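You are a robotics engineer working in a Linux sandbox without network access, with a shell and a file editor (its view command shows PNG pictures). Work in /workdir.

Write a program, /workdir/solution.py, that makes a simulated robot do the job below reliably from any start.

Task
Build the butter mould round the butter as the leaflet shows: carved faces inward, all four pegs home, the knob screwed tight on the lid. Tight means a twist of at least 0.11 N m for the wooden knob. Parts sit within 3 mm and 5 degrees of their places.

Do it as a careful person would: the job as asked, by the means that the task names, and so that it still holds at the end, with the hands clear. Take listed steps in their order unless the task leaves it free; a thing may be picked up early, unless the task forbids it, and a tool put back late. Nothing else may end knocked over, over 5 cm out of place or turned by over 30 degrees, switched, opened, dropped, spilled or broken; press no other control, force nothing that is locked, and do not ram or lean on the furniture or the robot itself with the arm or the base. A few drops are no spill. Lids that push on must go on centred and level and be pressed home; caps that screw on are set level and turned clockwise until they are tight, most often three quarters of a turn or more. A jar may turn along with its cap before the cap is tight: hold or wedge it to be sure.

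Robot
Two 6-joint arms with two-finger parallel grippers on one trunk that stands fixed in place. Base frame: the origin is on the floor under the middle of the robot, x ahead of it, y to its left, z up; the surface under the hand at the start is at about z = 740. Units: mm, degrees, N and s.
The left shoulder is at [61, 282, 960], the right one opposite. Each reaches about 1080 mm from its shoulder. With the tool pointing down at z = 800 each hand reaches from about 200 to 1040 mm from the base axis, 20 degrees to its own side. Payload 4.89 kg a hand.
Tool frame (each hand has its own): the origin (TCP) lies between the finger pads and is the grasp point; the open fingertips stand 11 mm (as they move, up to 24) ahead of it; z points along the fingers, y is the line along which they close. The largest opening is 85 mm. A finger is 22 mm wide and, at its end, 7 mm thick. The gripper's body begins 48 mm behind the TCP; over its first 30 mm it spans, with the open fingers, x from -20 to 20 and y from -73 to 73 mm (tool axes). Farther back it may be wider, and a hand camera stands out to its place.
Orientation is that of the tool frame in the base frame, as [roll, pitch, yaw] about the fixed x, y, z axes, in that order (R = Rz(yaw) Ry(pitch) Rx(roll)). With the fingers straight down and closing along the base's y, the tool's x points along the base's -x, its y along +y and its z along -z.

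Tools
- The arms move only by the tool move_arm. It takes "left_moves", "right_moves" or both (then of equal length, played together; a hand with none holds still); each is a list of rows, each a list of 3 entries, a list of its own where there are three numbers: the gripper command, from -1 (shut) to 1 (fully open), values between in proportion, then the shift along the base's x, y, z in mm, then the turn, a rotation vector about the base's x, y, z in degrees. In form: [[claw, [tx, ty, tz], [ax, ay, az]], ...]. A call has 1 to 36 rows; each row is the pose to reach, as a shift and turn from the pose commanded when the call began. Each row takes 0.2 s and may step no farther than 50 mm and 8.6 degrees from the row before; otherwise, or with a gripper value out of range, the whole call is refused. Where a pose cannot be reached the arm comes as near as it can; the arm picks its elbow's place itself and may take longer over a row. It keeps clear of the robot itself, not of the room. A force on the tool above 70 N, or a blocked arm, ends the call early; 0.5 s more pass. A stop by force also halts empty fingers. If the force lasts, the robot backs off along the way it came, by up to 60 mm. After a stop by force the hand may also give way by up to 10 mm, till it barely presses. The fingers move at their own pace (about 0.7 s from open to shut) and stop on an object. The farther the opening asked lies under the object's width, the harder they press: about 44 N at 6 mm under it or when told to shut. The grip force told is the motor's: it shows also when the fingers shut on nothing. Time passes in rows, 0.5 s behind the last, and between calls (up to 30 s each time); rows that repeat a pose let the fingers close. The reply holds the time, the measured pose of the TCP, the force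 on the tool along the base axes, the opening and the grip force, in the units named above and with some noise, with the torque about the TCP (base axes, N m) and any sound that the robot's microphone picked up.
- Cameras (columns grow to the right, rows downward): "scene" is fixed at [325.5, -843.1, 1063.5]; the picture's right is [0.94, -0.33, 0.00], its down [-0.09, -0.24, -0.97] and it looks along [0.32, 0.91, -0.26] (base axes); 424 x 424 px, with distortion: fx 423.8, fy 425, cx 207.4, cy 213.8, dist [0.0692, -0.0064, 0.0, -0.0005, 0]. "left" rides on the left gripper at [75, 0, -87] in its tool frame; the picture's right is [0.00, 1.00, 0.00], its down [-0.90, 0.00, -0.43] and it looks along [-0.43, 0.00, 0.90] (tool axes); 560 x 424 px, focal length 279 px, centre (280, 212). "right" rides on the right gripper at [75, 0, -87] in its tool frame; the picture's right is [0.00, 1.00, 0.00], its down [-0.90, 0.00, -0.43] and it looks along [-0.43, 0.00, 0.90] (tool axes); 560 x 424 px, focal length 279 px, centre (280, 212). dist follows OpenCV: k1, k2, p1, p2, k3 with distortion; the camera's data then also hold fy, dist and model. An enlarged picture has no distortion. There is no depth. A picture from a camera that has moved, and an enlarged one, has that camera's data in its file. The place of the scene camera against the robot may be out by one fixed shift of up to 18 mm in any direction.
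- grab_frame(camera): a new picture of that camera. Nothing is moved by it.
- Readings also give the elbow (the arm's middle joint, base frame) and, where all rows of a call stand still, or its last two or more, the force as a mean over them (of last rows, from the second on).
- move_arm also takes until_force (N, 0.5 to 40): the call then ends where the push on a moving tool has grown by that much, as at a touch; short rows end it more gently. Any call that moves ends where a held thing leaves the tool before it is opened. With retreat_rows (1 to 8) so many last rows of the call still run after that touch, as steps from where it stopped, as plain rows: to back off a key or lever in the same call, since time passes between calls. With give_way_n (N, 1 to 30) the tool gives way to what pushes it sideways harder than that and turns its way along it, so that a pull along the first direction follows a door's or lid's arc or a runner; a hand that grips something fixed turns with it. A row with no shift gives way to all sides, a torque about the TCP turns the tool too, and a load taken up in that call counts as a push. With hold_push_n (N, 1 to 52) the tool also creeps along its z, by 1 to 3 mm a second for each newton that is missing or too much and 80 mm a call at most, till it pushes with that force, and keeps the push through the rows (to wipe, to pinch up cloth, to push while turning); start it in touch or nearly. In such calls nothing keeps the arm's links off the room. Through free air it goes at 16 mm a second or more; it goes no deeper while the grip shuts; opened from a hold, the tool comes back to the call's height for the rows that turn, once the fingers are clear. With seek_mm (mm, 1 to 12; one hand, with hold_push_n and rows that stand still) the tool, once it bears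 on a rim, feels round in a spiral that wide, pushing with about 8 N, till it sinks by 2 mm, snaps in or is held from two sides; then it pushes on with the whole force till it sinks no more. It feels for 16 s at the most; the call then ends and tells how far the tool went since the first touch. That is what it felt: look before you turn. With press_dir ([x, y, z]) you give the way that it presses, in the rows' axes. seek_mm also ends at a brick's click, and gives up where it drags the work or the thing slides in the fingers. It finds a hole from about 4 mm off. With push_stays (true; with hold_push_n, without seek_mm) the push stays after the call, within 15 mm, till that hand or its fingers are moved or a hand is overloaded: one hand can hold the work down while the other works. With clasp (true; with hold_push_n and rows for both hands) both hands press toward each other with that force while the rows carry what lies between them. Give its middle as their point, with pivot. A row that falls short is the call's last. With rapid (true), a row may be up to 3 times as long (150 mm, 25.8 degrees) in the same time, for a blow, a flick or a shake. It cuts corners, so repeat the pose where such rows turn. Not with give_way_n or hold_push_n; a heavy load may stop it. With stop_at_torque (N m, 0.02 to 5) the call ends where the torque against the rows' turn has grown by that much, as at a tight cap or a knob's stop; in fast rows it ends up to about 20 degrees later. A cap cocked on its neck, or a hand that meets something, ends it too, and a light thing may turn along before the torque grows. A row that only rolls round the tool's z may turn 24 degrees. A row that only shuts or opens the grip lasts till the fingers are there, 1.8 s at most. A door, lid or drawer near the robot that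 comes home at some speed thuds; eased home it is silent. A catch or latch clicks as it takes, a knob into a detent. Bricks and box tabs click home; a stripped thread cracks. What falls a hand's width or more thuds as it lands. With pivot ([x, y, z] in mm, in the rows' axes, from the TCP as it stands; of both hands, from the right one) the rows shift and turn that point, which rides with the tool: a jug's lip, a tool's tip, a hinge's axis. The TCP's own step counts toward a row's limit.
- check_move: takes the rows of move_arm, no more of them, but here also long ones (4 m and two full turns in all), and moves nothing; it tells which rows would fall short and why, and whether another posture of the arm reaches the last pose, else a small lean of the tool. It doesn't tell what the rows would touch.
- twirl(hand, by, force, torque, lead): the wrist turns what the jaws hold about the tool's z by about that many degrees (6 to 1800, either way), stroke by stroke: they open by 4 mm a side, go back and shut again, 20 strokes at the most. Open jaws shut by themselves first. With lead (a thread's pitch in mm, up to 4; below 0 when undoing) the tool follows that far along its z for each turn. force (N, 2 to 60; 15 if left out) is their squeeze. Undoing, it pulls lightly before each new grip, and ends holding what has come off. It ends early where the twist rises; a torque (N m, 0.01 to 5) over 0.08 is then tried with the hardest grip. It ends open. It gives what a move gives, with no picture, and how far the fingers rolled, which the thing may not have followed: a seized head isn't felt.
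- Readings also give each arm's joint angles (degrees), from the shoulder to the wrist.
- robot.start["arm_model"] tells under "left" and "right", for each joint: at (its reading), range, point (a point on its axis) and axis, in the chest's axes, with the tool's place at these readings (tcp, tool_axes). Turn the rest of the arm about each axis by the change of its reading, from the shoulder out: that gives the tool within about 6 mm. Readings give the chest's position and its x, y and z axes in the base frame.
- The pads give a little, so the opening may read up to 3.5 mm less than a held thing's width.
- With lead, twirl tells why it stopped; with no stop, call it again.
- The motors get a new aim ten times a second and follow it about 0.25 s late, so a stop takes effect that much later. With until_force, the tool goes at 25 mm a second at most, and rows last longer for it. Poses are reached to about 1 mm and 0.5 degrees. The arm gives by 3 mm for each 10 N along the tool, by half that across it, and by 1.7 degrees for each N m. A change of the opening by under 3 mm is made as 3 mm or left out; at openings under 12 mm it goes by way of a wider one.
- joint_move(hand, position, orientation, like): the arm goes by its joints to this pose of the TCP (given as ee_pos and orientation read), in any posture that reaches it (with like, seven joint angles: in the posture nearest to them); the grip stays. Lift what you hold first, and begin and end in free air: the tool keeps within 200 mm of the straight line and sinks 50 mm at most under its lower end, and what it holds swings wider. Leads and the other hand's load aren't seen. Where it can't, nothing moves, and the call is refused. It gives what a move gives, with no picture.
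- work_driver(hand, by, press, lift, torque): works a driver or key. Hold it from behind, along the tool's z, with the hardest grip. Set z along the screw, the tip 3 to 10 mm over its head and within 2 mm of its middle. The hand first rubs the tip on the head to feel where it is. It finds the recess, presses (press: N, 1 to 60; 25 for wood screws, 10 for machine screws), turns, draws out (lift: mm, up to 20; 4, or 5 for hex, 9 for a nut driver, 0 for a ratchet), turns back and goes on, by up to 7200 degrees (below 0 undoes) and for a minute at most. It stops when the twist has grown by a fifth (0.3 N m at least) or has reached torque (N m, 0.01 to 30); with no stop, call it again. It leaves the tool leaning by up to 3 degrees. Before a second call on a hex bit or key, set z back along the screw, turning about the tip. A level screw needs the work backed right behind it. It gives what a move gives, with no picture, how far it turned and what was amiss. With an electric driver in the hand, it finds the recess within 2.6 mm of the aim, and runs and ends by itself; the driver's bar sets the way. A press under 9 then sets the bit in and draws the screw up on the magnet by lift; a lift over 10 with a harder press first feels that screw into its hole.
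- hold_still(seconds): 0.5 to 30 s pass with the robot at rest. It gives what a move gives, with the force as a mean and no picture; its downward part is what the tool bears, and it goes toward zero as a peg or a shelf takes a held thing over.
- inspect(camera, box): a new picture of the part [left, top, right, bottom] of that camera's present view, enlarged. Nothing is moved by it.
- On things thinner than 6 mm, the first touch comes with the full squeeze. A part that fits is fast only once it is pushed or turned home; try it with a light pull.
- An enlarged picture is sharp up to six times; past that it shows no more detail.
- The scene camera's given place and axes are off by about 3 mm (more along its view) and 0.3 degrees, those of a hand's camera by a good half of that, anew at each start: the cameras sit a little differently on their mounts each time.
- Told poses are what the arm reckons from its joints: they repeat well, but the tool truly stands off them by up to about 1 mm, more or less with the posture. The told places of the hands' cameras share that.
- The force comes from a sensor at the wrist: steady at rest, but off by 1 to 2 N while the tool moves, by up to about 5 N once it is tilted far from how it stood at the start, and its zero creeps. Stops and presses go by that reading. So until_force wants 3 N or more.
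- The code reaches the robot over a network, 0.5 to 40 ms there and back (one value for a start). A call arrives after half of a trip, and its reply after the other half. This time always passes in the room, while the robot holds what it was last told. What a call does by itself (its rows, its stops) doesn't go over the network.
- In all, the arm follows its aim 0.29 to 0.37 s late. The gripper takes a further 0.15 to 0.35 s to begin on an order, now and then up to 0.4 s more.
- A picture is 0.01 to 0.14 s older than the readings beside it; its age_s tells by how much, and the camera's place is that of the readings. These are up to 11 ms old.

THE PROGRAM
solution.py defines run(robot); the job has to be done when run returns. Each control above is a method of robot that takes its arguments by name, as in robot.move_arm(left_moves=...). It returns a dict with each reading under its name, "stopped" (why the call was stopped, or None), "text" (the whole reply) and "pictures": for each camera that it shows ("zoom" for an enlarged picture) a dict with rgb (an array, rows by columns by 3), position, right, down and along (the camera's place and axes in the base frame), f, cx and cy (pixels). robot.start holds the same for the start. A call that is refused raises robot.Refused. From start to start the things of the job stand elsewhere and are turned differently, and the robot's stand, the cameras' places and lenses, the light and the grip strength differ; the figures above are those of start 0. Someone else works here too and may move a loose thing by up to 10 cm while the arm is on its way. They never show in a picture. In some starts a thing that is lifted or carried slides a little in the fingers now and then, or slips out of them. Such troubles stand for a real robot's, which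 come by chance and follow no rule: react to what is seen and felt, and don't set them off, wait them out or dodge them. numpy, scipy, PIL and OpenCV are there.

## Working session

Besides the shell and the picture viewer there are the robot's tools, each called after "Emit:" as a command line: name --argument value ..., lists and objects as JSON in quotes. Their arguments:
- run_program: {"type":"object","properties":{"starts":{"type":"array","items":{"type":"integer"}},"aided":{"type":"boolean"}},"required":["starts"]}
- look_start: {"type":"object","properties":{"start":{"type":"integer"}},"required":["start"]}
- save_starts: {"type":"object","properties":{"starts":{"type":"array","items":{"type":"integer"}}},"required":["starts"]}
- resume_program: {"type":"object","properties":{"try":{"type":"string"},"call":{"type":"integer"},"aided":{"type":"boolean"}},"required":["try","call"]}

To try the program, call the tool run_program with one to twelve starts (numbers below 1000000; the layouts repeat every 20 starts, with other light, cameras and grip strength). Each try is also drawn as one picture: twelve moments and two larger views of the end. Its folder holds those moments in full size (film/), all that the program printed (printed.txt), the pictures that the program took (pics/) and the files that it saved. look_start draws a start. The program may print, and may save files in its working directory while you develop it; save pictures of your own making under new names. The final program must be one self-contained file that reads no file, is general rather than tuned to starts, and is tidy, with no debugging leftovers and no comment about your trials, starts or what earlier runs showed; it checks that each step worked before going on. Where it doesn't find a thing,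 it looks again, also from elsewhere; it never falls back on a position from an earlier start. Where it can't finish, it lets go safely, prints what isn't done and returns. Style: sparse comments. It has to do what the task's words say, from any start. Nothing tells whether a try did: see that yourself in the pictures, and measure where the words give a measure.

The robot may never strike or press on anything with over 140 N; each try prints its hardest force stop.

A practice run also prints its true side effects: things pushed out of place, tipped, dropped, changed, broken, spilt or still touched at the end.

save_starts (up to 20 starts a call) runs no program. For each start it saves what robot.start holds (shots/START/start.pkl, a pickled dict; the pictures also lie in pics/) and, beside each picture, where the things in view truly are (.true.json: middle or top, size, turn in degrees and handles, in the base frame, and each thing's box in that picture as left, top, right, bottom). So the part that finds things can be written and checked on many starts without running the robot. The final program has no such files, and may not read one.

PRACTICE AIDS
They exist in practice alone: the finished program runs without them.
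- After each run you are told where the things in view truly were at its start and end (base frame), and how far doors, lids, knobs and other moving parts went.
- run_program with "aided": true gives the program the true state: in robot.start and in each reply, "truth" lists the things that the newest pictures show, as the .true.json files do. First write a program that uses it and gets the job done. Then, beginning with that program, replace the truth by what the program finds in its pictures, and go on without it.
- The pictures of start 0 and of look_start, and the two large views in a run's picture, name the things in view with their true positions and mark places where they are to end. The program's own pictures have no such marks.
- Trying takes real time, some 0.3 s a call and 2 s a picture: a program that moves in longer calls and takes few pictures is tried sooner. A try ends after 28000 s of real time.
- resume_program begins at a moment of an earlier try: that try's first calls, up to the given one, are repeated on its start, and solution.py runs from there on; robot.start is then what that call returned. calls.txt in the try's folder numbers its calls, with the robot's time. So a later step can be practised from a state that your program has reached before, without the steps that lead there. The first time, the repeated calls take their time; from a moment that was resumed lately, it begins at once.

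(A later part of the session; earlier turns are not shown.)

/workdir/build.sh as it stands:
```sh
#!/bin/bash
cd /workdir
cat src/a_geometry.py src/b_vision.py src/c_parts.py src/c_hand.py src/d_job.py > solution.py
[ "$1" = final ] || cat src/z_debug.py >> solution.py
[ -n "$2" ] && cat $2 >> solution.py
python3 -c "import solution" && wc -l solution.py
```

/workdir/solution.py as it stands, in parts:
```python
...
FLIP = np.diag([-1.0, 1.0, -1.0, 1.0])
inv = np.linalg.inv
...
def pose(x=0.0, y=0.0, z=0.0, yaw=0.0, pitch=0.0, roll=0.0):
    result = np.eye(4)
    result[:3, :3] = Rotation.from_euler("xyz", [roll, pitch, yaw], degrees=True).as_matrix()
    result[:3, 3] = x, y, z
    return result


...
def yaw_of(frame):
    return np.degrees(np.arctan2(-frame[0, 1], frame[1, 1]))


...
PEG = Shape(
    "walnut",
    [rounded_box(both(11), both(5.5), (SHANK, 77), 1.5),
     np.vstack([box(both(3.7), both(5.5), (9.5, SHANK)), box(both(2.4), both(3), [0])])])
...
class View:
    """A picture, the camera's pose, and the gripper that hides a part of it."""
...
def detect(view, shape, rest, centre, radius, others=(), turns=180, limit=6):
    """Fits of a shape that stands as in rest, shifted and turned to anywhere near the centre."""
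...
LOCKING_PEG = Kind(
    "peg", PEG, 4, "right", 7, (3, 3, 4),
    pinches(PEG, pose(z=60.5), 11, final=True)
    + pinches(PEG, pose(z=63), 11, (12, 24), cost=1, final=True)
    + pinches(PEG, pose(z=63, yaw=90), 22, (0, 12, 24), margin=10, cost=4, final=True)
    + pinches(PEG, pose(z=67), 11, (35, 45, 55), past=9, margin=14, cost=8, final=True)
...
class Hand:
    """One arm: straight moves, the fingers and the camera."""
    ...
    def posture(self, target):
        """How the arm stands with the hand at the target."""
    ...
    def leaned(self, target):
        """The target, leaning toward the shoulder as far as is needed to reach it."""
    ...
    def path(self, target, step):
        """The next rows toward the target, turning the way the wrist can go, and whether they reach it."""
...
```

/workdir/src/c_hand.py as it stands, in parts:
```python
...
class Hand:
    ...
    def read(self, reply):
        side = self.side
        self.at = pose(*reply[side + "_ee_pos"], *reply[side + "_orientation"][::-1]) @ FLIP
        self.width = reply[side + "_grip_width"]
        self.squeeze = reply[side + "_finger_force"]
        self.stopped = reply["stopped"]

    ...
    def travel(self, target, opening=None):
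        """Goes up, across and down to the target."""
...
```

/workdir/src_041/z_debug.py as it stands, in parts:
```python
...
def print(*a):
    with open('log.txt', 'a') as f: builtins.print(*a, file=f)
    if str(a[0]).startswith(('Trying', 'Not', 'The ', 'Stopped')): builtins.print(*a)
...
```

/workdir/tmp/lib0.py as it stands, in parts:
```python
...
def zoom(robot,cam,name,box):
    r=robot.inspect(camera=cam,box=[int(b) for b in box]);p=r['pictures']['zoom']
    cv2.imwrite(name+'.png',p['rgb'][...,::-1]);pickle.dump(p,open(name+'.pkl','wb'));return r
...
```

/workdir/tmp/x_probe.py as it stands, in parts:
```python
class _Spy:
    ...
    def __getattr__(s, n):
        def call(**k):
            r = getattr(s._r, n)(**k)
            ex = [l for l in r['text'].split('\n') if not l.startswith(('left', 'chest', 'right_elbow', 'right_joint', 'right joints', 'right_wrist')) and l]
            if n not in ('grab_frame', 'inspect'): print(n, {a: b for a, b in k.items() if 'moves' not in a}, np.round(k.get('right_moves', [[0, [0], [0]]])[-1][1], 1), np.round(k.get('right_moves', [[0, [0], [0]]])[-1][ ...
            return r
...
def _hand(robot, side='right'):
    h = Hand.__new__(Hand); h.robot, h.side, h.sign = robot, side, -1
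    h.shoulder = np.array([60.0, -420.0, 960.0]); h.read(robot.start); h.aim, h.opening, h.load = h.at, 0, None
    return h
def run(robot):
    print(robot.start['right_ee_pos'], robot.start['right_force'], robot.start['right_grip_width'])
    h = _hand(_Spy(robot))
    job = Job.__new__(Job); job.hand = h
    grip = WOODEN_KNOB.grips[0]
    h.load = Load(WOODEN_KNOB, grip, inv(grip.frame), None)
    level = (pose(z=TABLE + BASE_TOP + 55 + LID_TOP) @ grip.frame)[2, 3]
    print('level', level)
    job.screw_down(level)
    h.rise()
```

View /workdir/runs/046_start145/film.png

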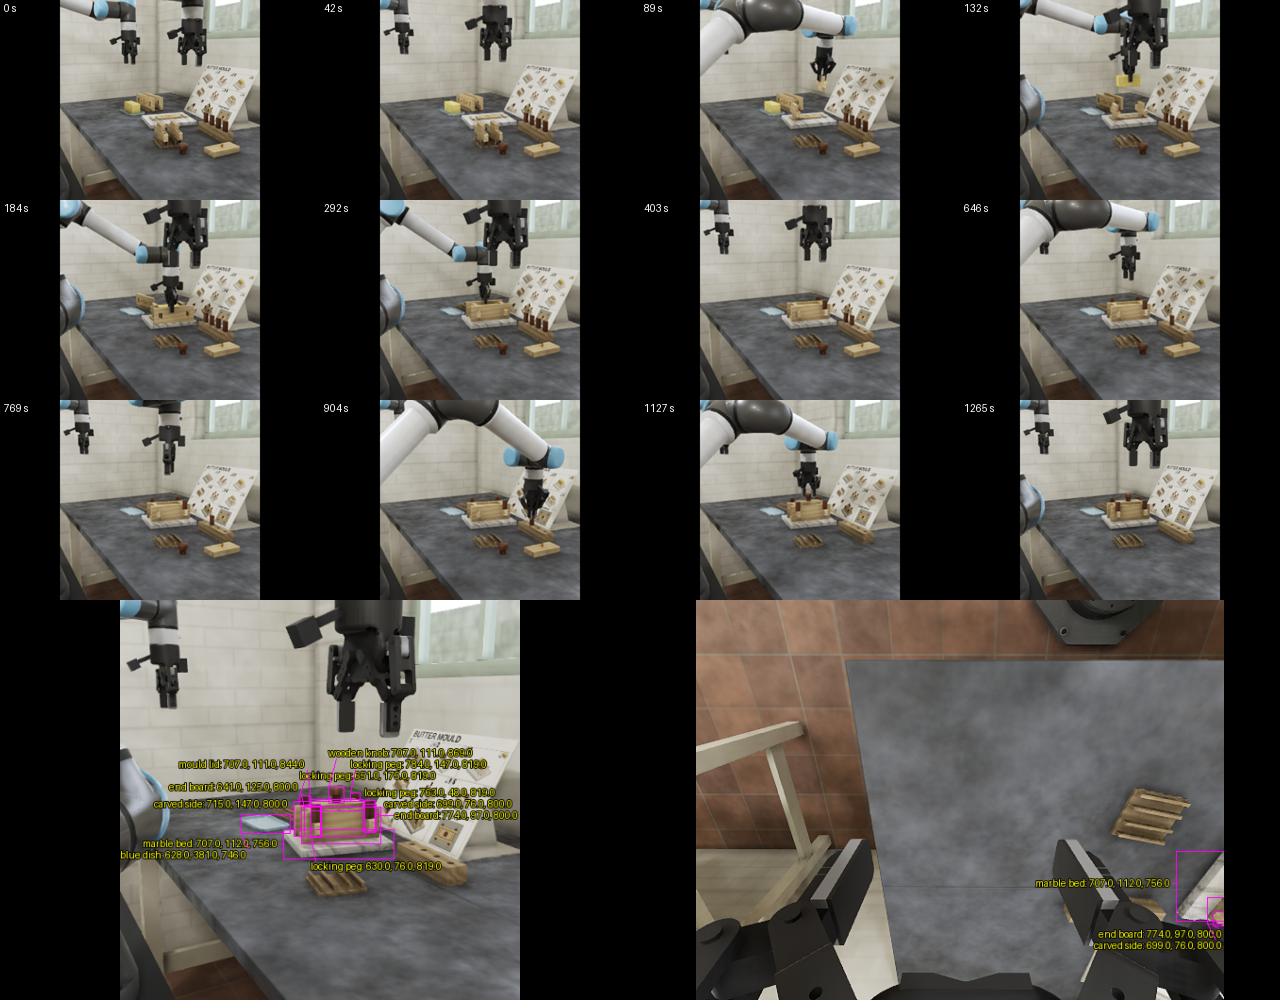

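```bash
cd /workdir && python3 - <<'E'
from PIL import Image, ImageDraw
import glob, json
f=sorted(glob.glob('runs/046_start145/pics/*zoom.png'))[5:]
print(len(f))
W=Image.new('RGB',(5*320,3*300))
for k,p in enumerate(f[:15]):
    im=Image.open(p).convert('RGB'); im.thumbnail((320,300)); ImageDraw.Draw(im).text((3,3),p[-12:-9],fill='yellow')
    W.paste(im,(k%5*320,k//5*300))
    j=json.load(open(p[:-3]+'json')); print(p[-12:],j.get('position'),j.get('along'))
W.save('tmp/o.png')
E
cat src/b_vision.py
```

```text
14
241_zoom.png [756.0, -358.6, 920.8] [0.108, 0.7549, -0.6469]
264_zoom.png [769.6, -255.0, 962.0] [0.0576, 0.4261, -0.9028]
289_zoom.png [475.2, -218.0, 961.5] [0.3838, -0.2085, -0.8996]
318_zoom.png [364.4, -415.6, 888.7] [-0.7828, -0.1077, -0.613]
345_zoom.png [74.5, -726.3, 864.7] [-0.1424, 0.7969, -0.5871]
361_zoom.png [776.5, -159.0, 961.3] [0.0745, 0.4249, -0.9022]
383_zoom.png [487.1, -248.1, 962.3] [0.4246, -0.0432, -0.9044]
388_zoom.png [474.4, -248.2, 962.4] [0.4286, -0.0405, -0.9026]
415_zoom.png [348.8, -406.2, 874.5] [-0.7684, -0.2325, -0.5962]
438_zoom.png [269.1, -364.0, 956.1] [-0.0215, -0.2152, -0.9763]
468_zoom.png [367.8, -461.6, 884.7] [-0.7968, 0.0362, -0.6032]
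490_zoom.png [774.1, -206.7, 962.2] [0.0552, 0.4268, -0.9026]
515_zoom.png [608.8, -313.9, 912.6] [0.4286, 0.0054, -0.9035]
539_zoom.png [479.3, -254.8, 916.1] [0.4318, 0.0019, -0.902]
# ---------------------------------------------------------------- vision

SEEN, SURE = 0.5, 0.62


def lookup(image, pixels):
    flat = (pixels.reshape(1, -1, 2) - 0.5).astype(np.float32)
    chunks = [cv2.remap(image, flat[:, k:k + 30000], None, cv2.INTER_LINEAR)
              for k in range(0, flat.shape[1], 30000)]
    return np.concatenate(chunks, axis=1).reshape(pixels.shape[:-1] + image.shape[2:])


def edge_field(image, blur, spread):
    """Edge directions as doubled angles, with a length near 1 at any clear edge."""
    smooth = cv2.GaussianBlur(image, (0, 0), blur)
    gy, gx = np.gradient(smooth, axis=(0, 1))
    xx, yy, xy = (gx * gx).sum(2), (gy * gy).sum(2), (gx * gy).sum(2)
    floor = (1.2 + 0.016 * smooth.mean(2)) ** 2
    field = np.dstack([xx - yy, 2 * xy]) / (xx + yy + floor)[..., None]
    return cv2.GaussianBlur(field, (0, 0), spread)


def hue_of(image):
    """Redness and yellowness of each pixel, taking the greyest things in view as neutral."""
    logs = np.log(image + 4)
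    hue = logs[..., :2] - logs[..., 1:]
    lit = hue[image[..., 1] >= min(50, np.median(image[..., 1]))]
    warmth = lit.sum(1)
    return np.moveaxis(hue - np.median(lit[warmth <= np.percentile(warmth, 40)], axis=0), 2, 0)


def doubled(normals):
    return np.stack([normals[..., 0] ** 2 - normals[..., 1] ** 2, 2 * normals[..., 0] * normals[..., 1]], -1)


class View:
    """A picture, the camera's pose, and the gripper that hides a part of it."""

    def __init__(self, picture, mount, hand, width):
        self.rgb = picture["rgb"].astype(np.float32)
        self.size = np.array(self.rgb.shape[1::-1])
        self.focal = picture["f"]
        self.centre = np.array([picture["cx"], picture["cy"]])
        self.told = np.eye(4)
        self.told[:3, :3] = Rotation.from_matrix(
            np.column_stack([picture[axis] for axis in ("right", "down", "along")])).as_matrix()
        self.told[:3, 3] = picture["position"]
        self.camera = self.told @ mount
        self.hand, self.width = hand, width
        self.gripper = [planes_of(points) for points in gripper_solids(width)]
        self.smooth = cv2.GaussianBlur(self.rgb, (0, 0), 0.9)
        self.field = edge_field(self.rgb, 1.1, 2.5)
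        self.hue = hue_of(self.smooth)

    def project(self, points, camera=None):
        camera = self.camera if camera is None else camera
        local = (points - camera[:3, 3]) @ camera[:3, :3]
        return self.centre + self.focal * local[..., :2] / np.maximum(local[..., 2:], 1)

    def cells(self, pixels):
        return tuple(np.clip(pixels[..., axis], 0, self.size[axis] - 1).astype(int) for axis in (1, 0))

    def clear(self, points, others=()):
        """Which points are in the picture with nothing in front of them."""
        pixels = self.project(points)
        keep = ((pixels > 4) & (pixels < self.size - 4)).all(1)
        for solids, frame in [(self.gripper, self.hand)] + [(shape.solids, at) for shape, at in others]:
            back = inv(frame)
            eye, local = carry(back, self.camera[:3, 3]), carry(back, points)
            for planes in solids:
                keep &= ~hidden_by(planes, eye, local)
        return keep

    def samples(self, shape, at, others=()):
        """The shape's visible edge points, in its own frame, and the edges' normals in the picture."""
        index = shape.seen_from(carry(inv(at), self.camera[:3, 3]))
        index = index[self.clear(carry(at, shape.points[index]), others)]
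        points = shape.points[index]
        run = self.project(carry(at, points + 0.5 * shape.along[index])) - self.project(carry(at, points))
        length = norm(run, axis=1)
        share = np.minimum(1, length / (0.7 * length.max(initial=1e-9)))
        keep = np.diff(np.floor(np.cumsum(share)), prepend=0) > 0
        return points[keep], (run[:, ::-1] * (1, -1))[keep] / length[keep, None]

    def edges(self, pixels, normals, reach):
        """The offset along each normal to the likeliest edge, and how clear that edge is (0 to 1)."""
        steps = np.arange(-reach - 1.5, reach + 1.6, 0.5)
        profile = lookup(self.smooth, pixels[:, None] + steps[:, None] * normals[:, None])
        slope = norm(profile[:, 4:] - profile[:, :-4], axis=2) / 2
        slope /= 1.2 + 0.016 * profile.mean((1, 2))[:, None]
        before, here, after = slope[:, :-2], slope[:, 1:-1], slope[:, 2:]
        steps = steps[3:-3]
        worth = np.where((here >= before) & (here > after), np.sqrt(here) * np.exp(-(steps / reach) ** 2), 0)
        rows, best = np.arange(len(pixels)), worth.argmax(1)
        before, here, after = before[rows, best], here[rows, best], after[rows, best]
        offset = steps[best] + np.clip(0.25 * (after - before) / (2 * here - before - after + 1e-6), -0.25, 0.25)
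        return offset, np.where(worth[rows, best] > 0, here ** 2 / (here ** 2 + 0.6), 0)

    def blind(self):
        """The pixels at the picture's border or behind the gripper."""
        mask = np.ones(self.size[::-1], np.uint8)
        mask[2:-2, 2:-2] = 0
        for points in gripper_solids(self.width):
            pixels = np.clip(self.project(carry(self.hand, points)), -5000, 5000)
            cv2.fillConvexPoly(mask, cv2.convexHull(pixels.astype(np.int32)), 1)
        return cv2.dilate(mask, np.ones((5, 5))) > 0

    def bare(self):
        """The pixels that show the bare table, which is grey and rather dark."""
        light = self.smooth.mean(2)
        grey = ~self.blind & (cv2.blur(np.hypot(*self.hue), (3, 3)) < 0.13)
        table = grey & (light < 1.65 * np.percentile(light[grey], 35)) if grey.any() else grey
        table, white = (cv2.morphologyEx(mask.astype(np.uint8), cv2.MORPH_OPEN, np.ones((5, 5)))
                        for mask in (table, grey & ~table))
        return table > cv2.morphologyEx(white, cv2.MORPH_CLOSE, np.ones((25, 25)))

    def paper(self):
        return ~self.blind & ~self.bare & (np.hypot(*self.hue) < 0.16)

    def likeness(self, stuff):
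        """How well each pixel's hue fits the material (0 to 1)."""
        red, yellow = self.hue
        margin = {"wood": np.minimum(yellow - 0.01, yellow - red + 0.06),
                  "butter": yellow - 2 * red,
                  "walnut": np.minimum(red - 0.07, red - 0.55 * yellow)}.get(stuff, np.ones_like(red))
        return np.clip(margin / 0.07, 0, 1).astype(np.float32)


class Fit:
    """A shape's pose as fitted to views, with the share of its edges that were found."""

    def __init__(self, at, score=0.0, matches=()):
        self.at, self.score, self.matches = at, score, matches
        self.count = sum(len(match[0]) for match in matches)


def refine(views, shape, frame, rest, step, sigma, others):
    """Fits the pose frame @ nudge(step) @ rest; sigma is how far each of the six may stray."""
    free = np.flatnonzero(sigma)
    probes = np.vstack([np.zeros(6), 0.05 * np.eye(6)[free]])
    prior = 4.0 / sigma[free] ** 2
    step = step.copy()
    for index, reach in enumerate((5, 4, 3, 2.5, 2, 2, 2)):
        at = frame @ nudge(step) @ rest
        if index in (0, 2, 5):
            samples = [(view, *view.samples(shape, at, others)) for view in views]
            samples = [sample for sample in samples if len(sample[1]) >= 12]
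            if not samples:
                return Fit(at)
        poses, rows = frame @ nudge(step + probes) @ rest, []
        for view, points, normals in samples:
            pixels = view.project(carry_all(poses, points))
            offset, clarity = view.edges(pixels[0], normals, reach)
            tolerance = 1.0 + 0.25 * view.focal / norm(carry(at, shape.middle) - view.camera[:3, 3])
            rows.append((offset, clarity, ((pixels[1:] - pixels[0]) * normals).sum(2).T / 0.05,
                         pixels[0] + offset[:, None] * normals, np.full(len(points), tolerance)))
        offset, clarity, slopes, edges, tolerance = map(np.concatenate, zip(*rows))
        change = np.zeros(len(free))
        for _ in range(4):
            miss = offset - slopes @ change
            weight = clarity / (1 + (miss / (0.3 * reach)) ** 2) ** 2
            change = np.linalg.solve(slopes.T @ (weight[:, None] * slopes) + np.diag(prior),
                                     slopes.T @ (weight * offset) - prior * step[free])
        step[free] += change
    _, points, normals = zip(*samples)
    cuts = np.cumsum([len(part) for part in points])[:-1]
    return Fit(frame @ nudge(step) @ rest, np.mean(clarity * np.exp(-(miss / tolerance) ** 2)),
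               list(zip(points, normals, np.split(edges, cuts), np.split(weight, cuts))))


def colour_match(views, shape, at, others):
    """How well the inside of the shape's outline has its material's colour (0 to 1)."""
    core = carry(at, shape.core)
    values = np.concatenate([lookup(view.likeness(shape.stuff), view.project(core))[view.clear(core, others)]
                             for view in views])
    return min(1, values.mean() / 0.7) if len(values) else 1


def fit(view, shape, guess, span, others=(), frame=None, slack=0.0):
    """Searches round the guess, span being the range of each shift and turn in the given frame.

    Those with no span may still give by slack.
    """
    frame = guess if frame is None else frame
    rest = inv(frame) @ guess
    span = np.array(span, float)
    points, normals = view.samples(shape, guess, others)
    if len(points) < 12:
        return Fit(guess)
    points, normals = points[::len(points) // 150 + 1], normals[::len(points) // 150 + 1]
    trials = np.random.default_rng(0).triangular(-1, 0, 1, (min(4000, 25 ** np.count_nonzero(span)), 6)) * span
    poses = frame @ nudge(trials) @ rest
    pixels = view.project(carry_all(poses, points))
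    support = (lookup(view.field, pixels) * doubled(normals)).sum(2).mean(1)
    starts = [np.zeros(6)]
    for _ in range(5):
        best = support.argmax()
        starts.append(trials[best])
        support[norm(pixels - pixels[best], axis=2).max(1) < 5] = -1
        if support.max() < 0:
            break
    sigma = np.where(span > 0, span, slack)
    fits = [refine([view], shape, frame, rest, start, sigma, others) for start in starts]

    def merit(found):
        strayed = norm(view.project(carry(found.at, points)) - view.project(carry(guess, points)), axis=1).mean()
        return found.score * min(1, found.count / len(points)) - min(0.08, 0.02 * strayed)

    best = max(fits, key=merit)
    best.score *= colour_match([view], shape, best.at, others)
    return best


def detect(view, shape, rest, centre, radius, others=(), turns=180, limit=6):
    """Fits of a shape that stands as in rest, shifted and turned to anywhere near the centre."""
    reach = norm(carry(rest, shape.corners)[:, :2], axis=1).max()
    scale = 1.0 if reach < 45 else 2.0
    margin = int(reach / scale) + 4
    ticks = np.arange(-int(radius / scale) - margin, int(radius / scale) + margin + 1) * scale
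    grid = np.dstack(np.meshgrid(centre[0] + ticks, centre[1] + ticks))
    index = shape.seen_from(carry(inv(rest), (0, 0, 1e5)))
    points, along = carry(rest, shape.points[index]), shape.along[index] @ rest[:3, :3].T
    level = np.abs(along[:, 2]) < 0.3
    points, along = points[level], along[level, :2] / norm(along[level, :2], axis=1, keepdims=True)

    def flattened(image, height):
        return lookup(image, view.project(np.dstack([grid, np.full(grid.shape[:2], height)])))

    top = points[:, 2].max()
    tiers = np.round((top - points[:, 2]) / 7)
    size = [cv2.getOptimalDFTSize(len(ticks))] * 2
    layers = []
    for tier in np.unique(tiers):
        if np.mean(tiers == tier) > 0.12:
            field = edge_field(flattened(view.smooth, points[tiers == tier, 2].mean()), 0.8, 0.9)
            layers.append((tiers == tier, np.fft.fft2((field @ (1, 1j)).astype(np.complex64), size)))
    best, best_yaw = np.zeros((len(ticks),) * 2), np.zeros((len(ticks),) * 2)
    for yaw in np.arange(0, turns, np.degrees(2.4 * scale / reach)):
        turn = pose(yaw=yaw)[:2, :2]
        spectrum = 0
        for chosen, layer in layers:
            stamp = np.zeros(size, np.complex64)
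            column, row = np.round(points[chosen, :2] @ turn.T / scale).astype(int).T
            np.add.at(stamp, (row, column), -doubled(along[chosen] @ turn.T) @ (1, 1j))
            spectrum = spectrum + layer * np.conj(np.fft.fft2(stamp))
        support = np.fft.ifft2(spectrum).real[:len(ticks), :len(ticks)] / len(points)
        best_yaw[support > best] = yaw
        best = np.maximum(best, support)
    best *= cv2.blur(flattened(view.likeness(shape.stuff), carry(rest, shape.corners)[:, 2].max()), (5, 5))
    best[norm(grid - centre[:2], axis=2) > radius] = 0
    fits = []
    for _ in range(limit):
        peak = np.unravel_index(best.argmax(), best.shape)
        if best[peak] < 0.12:
            break
        frame = pose(*grid[peak], TABLE, best_yaw[peak])
        best[norm(grid - grid[peak], axis=2) < 9] = 0
        guess = frame @ pose(z=-TABLE) @ rest
        found = fit(view, shape, guess, (5, 5, 0, 0, 0, 5 if turns > 1 else 0), others, frame)
        if found.count:
            fits.append(found)
    fits.sort(key=lambda found: -found.score)
    return [found for k, found in enumerate(fits) if all(apart(found.at, other.at) > 35 for other in fits[:k])]


@functools.lru_cache(None)
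def sketches_of(shape):
    """Directions to look from, and for each some edge points, their neighbours along the edge and inner points."""
    rng = np.random.default_rng(0)
    directions = Rotation.random(400, rng).apply((0, 0, 1))
    sketches = []
    for direction in directions:
        index = shape.seen_from(shape.middle + 350 * direction)
        length = np.cumsum(norm(np.cross(shape.along[index], direction), axis=1))
        index = index[np.searchsorted(length, (np.arange(40) + 0.5) * length[-1] / 40)]
        sketches.append(np.vstack([shape.points[index], shape.points[index] + shape.along[index],
                                   rng.choice(shape.core, 40)]))
    return directions, np.array(sketches) - shape.middle


class Tracer:
    """Rough, quick scores for many poses of a shape's middle in one view."""

    BINS = 12

    def __init__(self, view, shape):
        self.view, self.shape = view, shape
        colour = view.likeness(shape.stuff) * ~view.bare
        field = edge_field(view.rgb, 0.9, 0.6)
        angle = np.arctan2(field[..., 1], field[..., 0]) / (2 * np.pi) * self.BINS
        edges = cv2.Canny(view.smooth.astype(np.uint8), 14, 28, L2gradient=True) > 0
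        edges &= (norm(field, axis=2) > 0.35) & (cv2.dilate(colour, np.ones((5, 5))) > 0.6)
        gaps = [~edges | (np.abs(wrap(angle - k, self.BINS)) > 1.1) for k in range(self.BINS)]
        self.distance = np.array([cv2.distanceTransform(gap.astype(np.uint8), cv2.DIST_L2, 5) for gap in gaps])
        self.colour = np.where(view.blind, 0.8, cv2.blur(colour, (3, 3)))

    def score(self, poses, blur):
        view = self.view
        directions, sketches = sketches_of(self.shape)
        eye = np.einsum("nij,ni->nj", poses[:, :3, :3], view.camera[:3, 3] - poses[:, :3, 3])
        pixels = view.project(carry_all(poses, sketches[(eye @ directions.T).argmax(1)]))
        starts, ends, inner = np.split(pixels, 3, axis=1)
        run, cells = ends - starts, view.cells(starts)
        bins = np.round(np.arctan2(run[..., 0], -run[..., 1]) / np.pi * self.BINS).astype(int) % self.BINS
        edge = np.where(view.blind[cells], 0.4, 1 / (1 + (self.distance[(bins, *cells)] / blur) ** 2))
        return edge.mean(1) * self.colour[view.cells(inner)].mean(1)


def evolve(tracers, spots, others, rng):
    """Poses of the shape's middle, bred from random ones at the spots; the best come first."""
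    shape = tracers[0].shape
    corners = shape.corners[::len(shape.corners) // 40 + 1] - shape.middle
    half = shape.bounds[-1] - shape.middle
    stride = np.r_[1, 1, 1, np.minimum(57 / np.sqrt(half ** 2 @ (1 - np.eye(3))), 3)]

    def sunk(poses):
        return np.maximum(TABLE - 2 - (poses[:, 2, :3] @ corners.T).min(1) - poses[:, 2, 3], 0)

    turns = Rotation.random(100000, rng).as_rotvec(degrees=True)
    poses = nudge(np.hstack([rng.choice(spots, len(turns)), turns]))
    poses = poses[sunk(poses) < 6][:30000]
    if not len(poses):
        return []
    for keep, step in zip((1200, 800, 600, 400, 300, 250, 200, 150, 100, 100), (10, 8, 6, 5, 4, 3, 2.5, 2, 1.5, 1)):
        scores = np.concatenate([np.mean([tracer.score(batch, 1 + step / 2) for tracer in tracers], axis=0)
                                 for batch in np.array_split(poses, len(poses) // 2000 + 1)]) - 0.02 * sunk(poses)
        inner = carry_all(poses, shape.core[:10] - shape.middle).reshape(-1, 3)
        for thing, at in others:
            scores -= thing.holds(at, inner).reshape(len(poses), -1).mean(1)
        poses = poses[np.argsort(-scores)]
        niches = np.round(np.hstack([poses[:, :3, 3] / (norm(half) / 5 + 4), 2.5 * poses[:, 2, :3]]))
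        best = poses[np.sort(np.unique(niches, axis=0, return_index=True)[1])[:keep]]
        changes = rng.normal(size=(10 * keep, 6)) * (rng.random((10 * keep, 6)) < 0.5) * step * stride
        poses = np.concatenate([best, np.resize(best, (10 * keep, 4, 4)) @ nudge(changes)])
    return best


def settle(views, shape, middle, others):
    """Fits a shape from a rough pose of its middle: levelled where that fits as well, else free."""
    rest = pose(*-shape.middle)
    fits = [refine(views, shape, middle, rest, np.zeros(6), np.full(6, 6.0), others)]
    axis = middle[:3, np.abs(middle[2, :3]).argmax()]
    if abs(axis[2]) > 0.97:
        frame = pose(*middle[:3, 3])
        level = nudge(np.r_[0, 0, 0, np.degrees(np.cross(axis, (0, 0, np.sign(axis[2]))))]) @ inv(frame) @ middle
        fits.append(refine(views, shape, frame, level @ rest, np.zeros(6), np.array([6.0, 6, 6, 0, 0, 6]), others))
        fits[-1].score += 0.015
    for found in fits:
        found.score *= colour_match(views, shape, found.at, others)
        found.score *= share_inside(carry(found.at, shape.core), others) < 0.1
    return max(fits, key=lambda found: found.score)


def likely_spots(tracers, centre, spread, rng):
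    """Random points round the centre that have the shape's colour in the views."""
    spots = np.column_stack([rng.normal(centre, spread, (600000, 2)), TABLE + 4 + np.abs(rng.normal(0, 55, 600000))])
    cells = [tracer.view.cells(tracer.view.project(spots)) for tracer in tracers]
    seen = np.array([~tracer.view.blind[cell] for tracer, cell in zip(tracers, cells)])
    coloured = np.array([tracer.colour[cell] for tracer, cell in zip(tracers, cells)])
    return spots[(seen.sum(0) >= 2) & ((seen * coloured).sum(0) > 0.7 * seen.sum(0))]


def search(views, shape, centre, others, limit):
    """Fits of up to limit such shapes that lie in any way near the centre, or else farther off."""
    rng = np.random.default_rng(0)
    tracers = [Tracer(view, shape) for view in views]
    fits = []

    def known(but=None):
        return list(others) + [(shape, found.at) for found in fits if found is not but]

    for spread in (65, 130, 220):
        spots = likely_spots(tracers, centre, spread, rng) if len(fits) < limit else ()
        while len(fits) < limit and len(spots):
            starts = []
            for at in evolve(tracers, spots, known(), rng):
                if len(starts) < 12 and sum(norm((at - other)[:3, 3]) < 15 for other in starts) < 4:
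                    starts.append(at)
            best = max([settle(views, shape, at, known()) for at in starts], key=lambda f: f.score, default=None)
            if best is None or best.score < SEEN + 0.06:
                break
            fits.append(best)
    return [settle(views, shape, found.at @ pose(*shape.middle), known(found)) for found in fits]


class Surroundings:
    """What several views tell of the free room round a place."""

    CELL, SPAN = 5, 420

    def __init__(self, views, centre, bed):
        self.views = views
        self.corner = np.array(centre[:2]) - self.SPAN
        ticks = np.arange(0, 2 * self.SPAN + 1, self.CELL)
        self.grid = np.dstack(np.meshgrid(*(self.corner[:, None] + ticks), [TABLE]))
        bare, seen, paper = (self._in_any(self.grid, mask) for mask in (
            lambda view: view.bare, lambda view: ~view.blind, lambda view: view.paper))
        marble = SLAB.holds(raised(bed, -1), self.grid.reshape(-1, 3)).reshape(bare.shape)
        self.room = self._depth(bare & (self.grid[..., 0] > 230))
        self.cluttered = ~bare & ~marble
        white, known = (cv2.blur(mask.astype(np.float32), (28, 28)) for mask in (paper & self.cluttered, seen))
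        leaflet = self.cluttered & (self._depth(white <= 0.62 * known + 0.05) < 80)
        self.leaflet = np.where(leaflet, np.minimum(50 + 2.5 * self._depth(leaflet), 275), 0)

    def _in_any(self, points, mask):
        return np.any([mask(view)[view.cells(view.project(points))] for view in self.views], axis=0)

    def _depth(self, mask):
        return cv2.distanceTransform(np.pad(mask, 1).astype(np.uint8), cv2.DIST_L2, 5)[1:-1, 1:-1] * self.CELL

    def _cells(self, points):
        cells = np.clip(np.round((points[:, :2] - self.corner) / self.CELL), 0, len(self.grid) - 1).astype(int)
        return cells[:, 1], cells[:, 0]

    def risk(self, points):
        """A rough count of the points that lie inside something."""
        cells, height = self._cells(points), points[:, 2] - TABLE
        chance = np.interp(height, (20, 24, 40, 46, 85, 95), (1, 0.4, 0.4, 0.1, 0.1, 0)) * self.cluttered[cells]
        chance[height < self.leaflet[cells]] = 1
        return chance[~self._in_any(points, lambda view: view.bare)].sum()

    def clearance(self, points):
        """How far the table is free all round under the points."""
        return self.room[self._cells(points)].min()

    def open_spots(self):
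        """The roomiest places on the table."""
        room, spots = self.room.copy(), []
        while len(spots) < 10 and room.max() > 45:
            spots.append(self.grid[np.unravel_index(room.argmax(), room.shape)])
            room[norm(self.grid - spots[-1], axis=2) < 80] = 0
        return spots


def calibrate(views, fits):
    """The camera's offset on its mount and the bed's pose that best explain several views of the bed."""
    start = pose(*fits[0].at[:2, 3], TABLE, yaw_of(fits[0].at))
    sigma = np.array([2, 2, 2, 0.25, 0.25, 0.25, 20, 20, 0.3, 0.08, 0.08, 5])

    def misses(values):
        mount, bed = nudge(values[:6]), start @ nudge(values[6:])
        rows = []
        for view, found in zip(views, fits):
            points, normals, pixels, weight = found.matches[0]
            miss = ((view.project(carry(bed, points), view.told @ mount) - pixels) * normals).sum(1)
            rows.append(miss * np.sqrt(weight))
        return np.concatenate(rows)

    values = least_squares(lambda v: np.concatenate([misses(v), 3 * v / sigma]), np.zeros(12)).x
    return nudge(values[:6]), start @ nudge(values[6:]), np.sqrt(np.mean(misses(values) ** 2))
```

View /workdir/tmp/o.png

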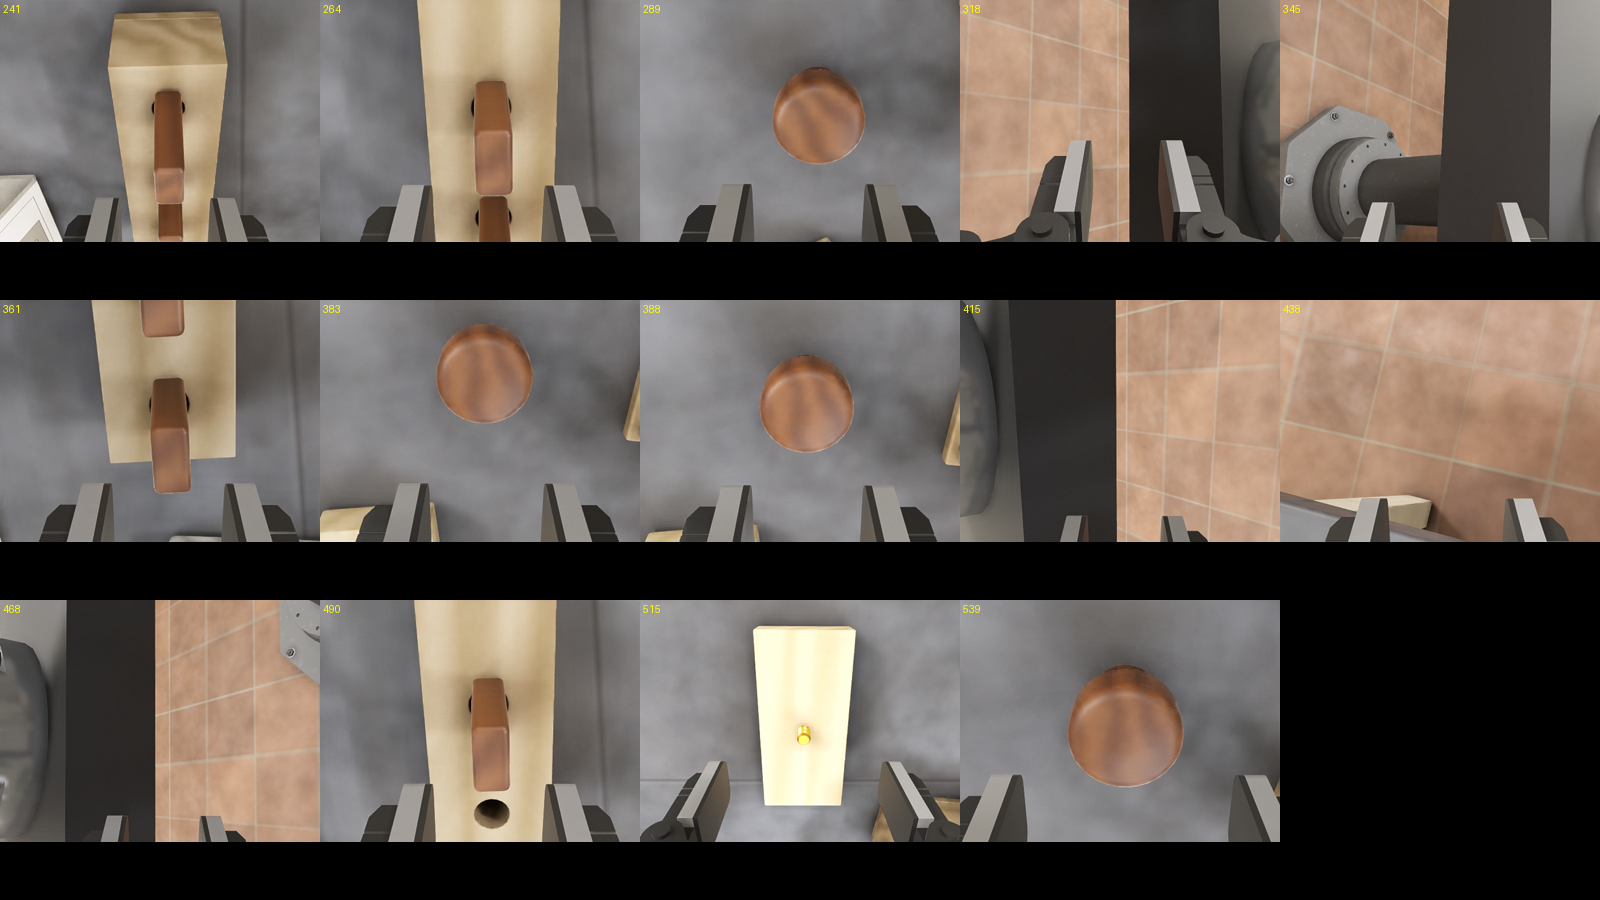

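```bash
cd /workdir && python3 - <<'E'
import glob, json
for s,lo,hi in ((145,255,495),(150,325,400)):
    print(s)
    for p in sorted(glob.glob(f'runs/046_start{s}/pics/*.json')):
        n=int(p.split('/')[-1][:3])
        if lo<=n<=hi:
            j=json.load(open(p)); print(n,p[-9:-5],[round(v) for v in j['position']],end='; ')
print(list(j))
E
python3 - <<'E'
from PIL import Image, ImageDraw
import glob
f=[p for p in sorted(glob.glob('/workdir/runs/046_start150/pics/*.png')) if 345<=int(p.split('/')[-1][:3])<=405]
f=[f[k] for k in range(len(f))][:12]
W=Image.new('RGB',(4*370,3*280))
for k,p in enumerate(f):
    im=Image.open(p).convert('RGB'); im.thumbnail((370,280)); ImageDraw.Draw(im).text((3,3),p.split('/')[-1],fill='yellow')
    W.paste(im,(k%4*370,k//4*280))
W.save('/workdir/tmp/o.png')
E
```

```text
145
260 ight [634, 127, 1043]; 264 zoom [770, -255, 962]; 273 ight [691, 63, 1021]; 282 ight [635, 128, 1043]; 286 ight [424, -280, 1167]; 289 zoom [475, -218, 962]; 292 ight [467, -254, 1128]; 294 ight [637, -144, 1118]; 296 ight [431, -160, 1117]; 298 ight [447, -365, 1118]; 301 ight [653, -349, 1117]; 304 ight [463, -330, 1119]; 307 ight [271, -256, 1118]; 311 ight [197, -446, 1118]; 313 ight [388, -521, 1118]; 318 zoom [364, -416, 889]; 322 ight [463, -330, 1118]; 324 ight [271, -256, 1118]; 328 ight [197, -445, 1118]; 330 ight [388, -521, 1118]; 334 ight [472, -622, 1118]; 336 ight [359, -450, 1118]; 338 ight [188, -564, 1118]; 340 ight [301, -735, 1118]; 345 zoom [74, -726, 865]; 349 ight [472, -621, 1118]; 351 ight [359, -450, 1118]; 353 ight [188, -564, 1118]; 355 ight [302, -735, 1118]; 358 ight [625, -278, 1168]; 361 zoom [776, -159, 961]; 369 ight [579, 191, 1021]; 378 ight [636, 128, 1043]; 383 zoom [487, -248, 962]; 385 ight [486, -254, 1128]; 388 zoom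 [474, -248, 962]; 390 ight [473, -255, 1128]; 392 ight [643, -146, 1119]; 394 ight [439, -160, 1118]; 396 ight [454, -365, 1118]; 398 ight [658, -350, 1118]; 402 ight [463, -327, 1118]; 404 ight [272, -254, 1118]; 407 ight [198, -446, 1118]; 409 ight [390, -518, 1118]; 415 zoom [349, -406, 874]; 418 ight [463, -327, 1119]; 420 ight [271, -255, 1118]; 422 ight [198, -446, 1118]; 424 ight [390, -518, 1119]; 427 ight [683, -115, 1118]; 430 ight [479, -139, 1118]; 432 ight [503, -341, 1118]; 434 ight [707, -318, 1118]; 438 zoom [269, -364, 956]; 441 ight [656, -147, 1119]; 444 ight [451, -160, 1118]; 446 ight [466, -365, 1118]; 448 ight [670, -350, 1118]; 451 ight [462, -335, 1119]; 453 ight [273, -258, 1118]; 468 zoom [368, -462, 885]; 471 ight [463, -334, 1119]; 473 ight [273, -259, 1118]; 485 ight [425, -281, 1168]; 487 ight [625, -281, 1168]; 490 zoom [774, -207, 962]; 150
330 ight [471, -107, 1043]; 333 ight [425, -280, 1168]; 338 zoom [568, -480, 912]; 347 ight [471, -106, 993]; 355 ight [472, -107, 1044]; 358 ight [425, -280, 1168]; 362 zoom [707, -300, 916]; 364 ight [707, -300, 1128]; 366 ight [885, -199, 1118]; 368 ight [680, -196, 1118]; 371 ight [678, -402, 1118]; 373 ight [883, -404, 1118]; 377 zoom [742, -367, 860]; 389 ight [574, -520, 937]; 400 zoom [478, -483, 917]; ['position', 'right', 'down', 'along', 'f', 'cx', 'cy', 'age_s']
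```

View /workdir/tmp/o.png

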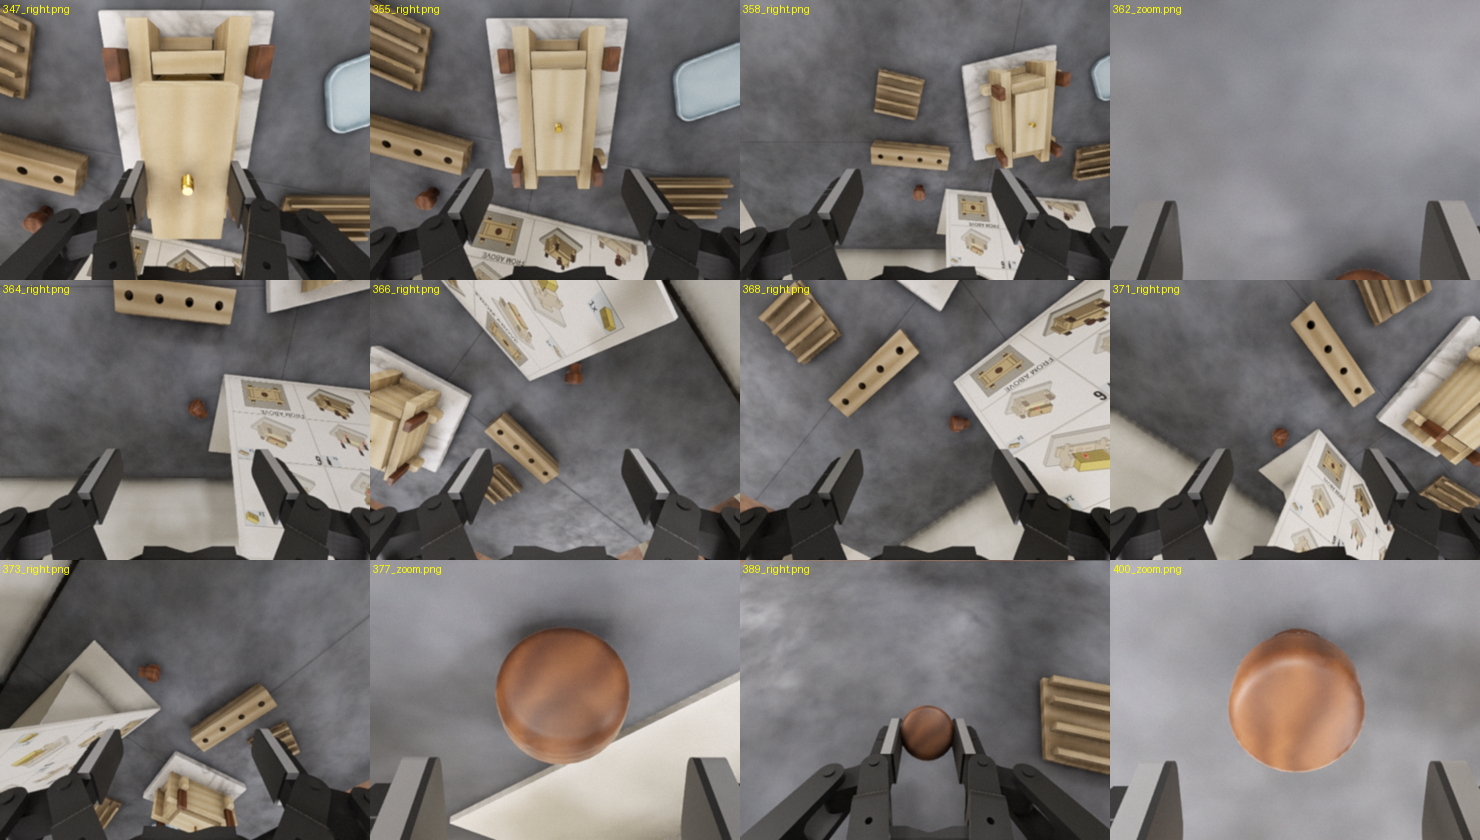

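```bash
cd /workdir && cat > tmp/t145.py <<'E'
import sys, glob, json; sys.path.insert(0,'/workdir')
from solution import *
from PIL import Image
def mkhand(side='right'):
    h=Hand.__new__(Hand); h.side=side; h.sign=1 if side=='left' else -1; h.shoulder=np.array([60.,420*h.sign,960]); return h
LENS=np.eye(4); LENS[:3,:3]=np.column_stack([(0,1,0),(-0.9036,0,-0.4284),(-0.4284,0,0.9036)]); LENS[:3,3]=(75,0,-87)
def load(run,n,w=85):
    p=glob.glob(f'/workdir/runs/{run}/pics/{n:03d}_*.json')[0]; j=json.load(open(p)); j['rgb']=np.asarray(Image.open(p[:-4]+'png').convert('RGB'))
    T=np.eye(4); T[:3,:3]=np.column_stack([j[a] for a in ('right','down','along')]); T[:3,3]=j['position']
    return View(j,np.eye(4),T@inv(LENS)@FLIP,w)
if __name__=='__main__':
    h=mkhand()
    for n in (304,307,311,313,334,336,338,340,451,453):
        v=load('046_start145',n); p=h.posture(v.hand); print(n,v.hand[:3,3].round(),round(yaw_of(v.hand)),np.round(p[:4]))
    for c in ((330,-388),(330,-394),(380,-394),(400,-394),(400,-420),(330,-100),(330,0),(400,0),(400,-200),(400,-650),(820,0),(820,-650)):
        a=pose(*c,1030); a=a@pose(yaw=h.posture(a).heading)
        print(c,[tuple(int(x) for x in np.array(h.posture(h.leaned(a@pose(yaw=t)@pose(-70)))[:4])[[0,1,3]]) for t in (-135,-45,45,135)])
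    for n in (286,292,385):
        v=load('046_start145',n)
        print(n,[(round(f.score,2),f.count,f.at[:2,3].round().tolist()) for f in detect(v,PEG,LOCKING_PEG.stored,v.hand[:2,3],330,(),limit=8)])
E
python3 tmp/t145.py; grep -h "detect PEG" runs/03[78]_start*/log.txt | cut -c1-150 | head -30
```

```text
304 [ 394. -361. 1032.] -156 [ -12. -144.    0.  380.]
307 [ 302. -325. 1031.] -66 [ -7. -59.   0. 337.]
311 [ 266. -416. 1031.] 24 [-37.  61.  -0. 319.]
313 [ 358. -452. 1031.] 113 [-31. 145.  -0. 358.]
334 [ 399. -606. 1031.] 168 [ -48. -144.   -0.  410.]
336 [ 343. -524. 1031.] -102 [-45. -57.  -0. 357.]
338 [ 262. -579. 1031.] -12 [-68.  56.  -0. 337.]
340 [ 317. -662. 1031.] 78 [-64. 142.   0. 388.]
451 [ 394. -364. 1031.] -157 [ -13. -144.   -0.  378.]
453 [ 302. -327. 1031.] -67 [ -8. -59.  -0. 338.]
(330, -388) [(-11, -144, 378), (-7, -58, 336), (-37, 60, 318), (-31, 145, 356)]
(330, -394) [(-13, -144, 378), (-8, -58, 336), (-38, 61, 317), (-32, 145, 355)]
(380, -394) [(-10, -142, 409), (-7, -55, 357), (-30, 57, 335), (-27, 143, 387)]
(400, -394) [(-9, -142, 423), (-7, -55, 367), (-28, 55, 345), (-25, 142, 400)]
(400, -420) [(-14, -142, 422), (-11, -55, 366), (-32, 56, 344), (-29, 142, 400)]
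(330, -100) [(38, -141, 480), (40, -52, 412), (23, 53, 390), (25, 141, 459)]
(330, 0) [(47, -140, 544), (48, -51, 469), (35, 51, 448), (37, 140, 525)]
(400, 0) [(42, -139, 578), (43, -50, 500), (31, 51, 480), (32, 139, 560)]
(400, -200) [(21, -141, 469), (22, -53, 404), (5, 53, 381), (8, 141, 448)]
(400, -650) [(-45, -141, 473), (-44, -53, 407), (-60, 53, 385), (-58, 141, 452)]
(820, 0) [(23, -138, 785), (23, -48, 783), (17, 48, 769), (17, 138, 789)]
(820, -650) [(-22, -138, 786), (-22, -48, 716), (-29, 48, 700), (-29, 138, 791)]
286 [(np.float64(0.62), 77, [542.0, -253.0]), (np.float64(0.62), 124, [786.0, -131.0]), (np.float64(0.09), 81, [445.0, -587.0])]
292 [(np.float64(0.61), 122, [786.0, -131.0]), (np.float64(0.56), 50, [543.0, -259.0]), (np.float64(0.06), 104, [597.0, -580.0])]
385 [(np.float64(0.74), 56, [549.0, -253.0]), (np.float64(0.67), 119, [784.0, -131.0]), (np.float64(0.06), 107, [610.0, -581.0])]
    detect PEG 0.76/107@712,-218 0.73/96@712,-266 0.69/113@714,-170 0.28/115@772,-272 0.28/94@686,-311
    detect PEG 0.73/106@710,-314 0.40/109@789,-278
    detect PEG 0.74/90@650,-338 0.69/100@665,-242 0.39/93@655,-205 0.38/89@641,-292
    detect PEG 0.71/90@657,-290 0.70/104@671,-195 0.44/100@709,-230
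    detect PEG 0.68/111@813,-229 0.67/122@813,-180 0.53/104@796,-282 0.33/105@635,-449 0.17/110@777,-150
    detect PEG 0.69/110@812,-277 0.47/112@797,-142 0.41/108@637,-448
    detect PEG 0.47/112@796,-143 0.43/99@641,-455
    detect PEG 0.65/99@812,-133 0.47/85@659,-460 0.06/103@917,-175 0.03/49@782,-33
    detect PEG 0.78/106@766,-324 0.71/106@766,-227 0.70/106@767,-275 0.66/116@768,-179 0.10/79@532,-388
    detect PEG 0.77/98@708,-279 0.72/107@709,-327 0.72/98@707,-231 0.48/98@690,-191 0.15/104@741,-209
    detect PEG 0.42/98@691,-192 0.13/68@584,-77 0.07/118@741,-209
    detect PEG 0.74/76@706,-183 0.43/86@736,-463 0.18/120@797,34 0.05/117@823,1
    detect PEG 0.66/117@777,-180 0.66/119@771,-228 0.64/123@784,-131 0.57/73@534,-262
    detect PEG 0.64/77@540,-254 0.25/97@442,-603 0.07/111@538,-583 0.07/106@482,-582 0.04/119@625,-582
    detect PEG 0.61/50@543,-262 0.32/106@782,-100 0.02/102@582,-582
    detect PEG 0.65/101@786,-85 0.56/43@564,-263 0.14/92@765,37 0.06/105@643,-583 0.06/106@680,-583 0.06/113@761,-583
    detect PEG 0.73/92@668,-241 0.71/102@673,-337 0.66/102@666,-192 0.36/92@654,-287 0.12/95@564,-447
    detect PEG 0.72/92@670,-288 0.41/99@579,-463 0.13/63@616,-66
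    detect PEG 0.70/102@651,-377 0.66/92@632,-282 0.28/87@625,-324 0.08/114@733,-215
    detect PEG 0.69/88@640,-329 0.43/120@767,-218 0.34/94@643,-410 0.02/43@599,-71
    detect PEG 0.75/66@641,-329 0.67/84@657,-424 0.41/104@779,-225 0.06/107@809,-104
    detect PEG 0.72/94@682,-260 0.71/101@681,-308 0.67/102@681,-357 0.62/102@683,-211
    detect PEG 0.74/91@651,-186 0.74/91@662,-233 0.67/97@641,-139 0.41/83@656,-275
    detect PEG 0.67/101@672,-280 0.05/104@732,-190 0.02/43@414,-74 0.01/65@512,16
    detect PEG 0.73/101@652,-391 0.73/91@662,-296 0.70/100@667,-248 0.45/91@643,-335 0.14/98@709,-293
    detect PEG 0.88/20@620,1 0.76/92@657,-344 0.06/109@773,-164 0.06/98@708,-291 0.02/75@617,-127
    detect PEG 0.69/98@709,-300 0.66/108@714,-252 0.64/108@705,-348 0.22/97@676,-382 0.19/113@753,-273
    detect PEG 0.69/109@702,-396 0.47/24@745,-129 0.35/116@766,-269 0.01/44@611,-143
    detect PEG 0.73/111@733,-338 0.72/101@736,-290 0.39/96@530,-461 0.18/115@700,-417 0.04/122@777,-252
    detect PEG 0.94/20@656,-159 0.62/115@729,-387 0.41/96@522,-469 0.19/102@701,-417 0.04/122@777,-253
```

```bash
cd /workdir && python3 - <<'E'
p='tmp/x_probe.py'; s=open(p).read()
s=s[:s.index("def run(robot):")].replace(", 'right_joint', 'right joints', 'right_wrist')",", 'right_force', 'right_grip', 'right_finger', 'right_wrist')")+'''def run(robot):
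    h = _hand(_Spy(robot)); robot.start
    h.opening = 85
    for c in ((330, -394), (400, -394)):
        above = pose(*c, 1030); above = above @ pose(yaw=h.posture(above).heading)
        for turn in (45, -45):
            try: h.travel(h.leaned(above @ pose(yaw=turn) @ pose(-70)), 85); print('ok', c, turn)
            except Trouble as t: print(c, turn, t)
'''
s=s.replace("if n not in ('grab_frame', 'inspect'):","s.k = s.__dict__.get('k', 0) + 1\n            if s.k in (1, 2, 3) :")
open('tmp/x_probe2.py','w').write(s)
E
./build.sh final tmp/x_probe2.py
```

```text
1794 solution.py
```

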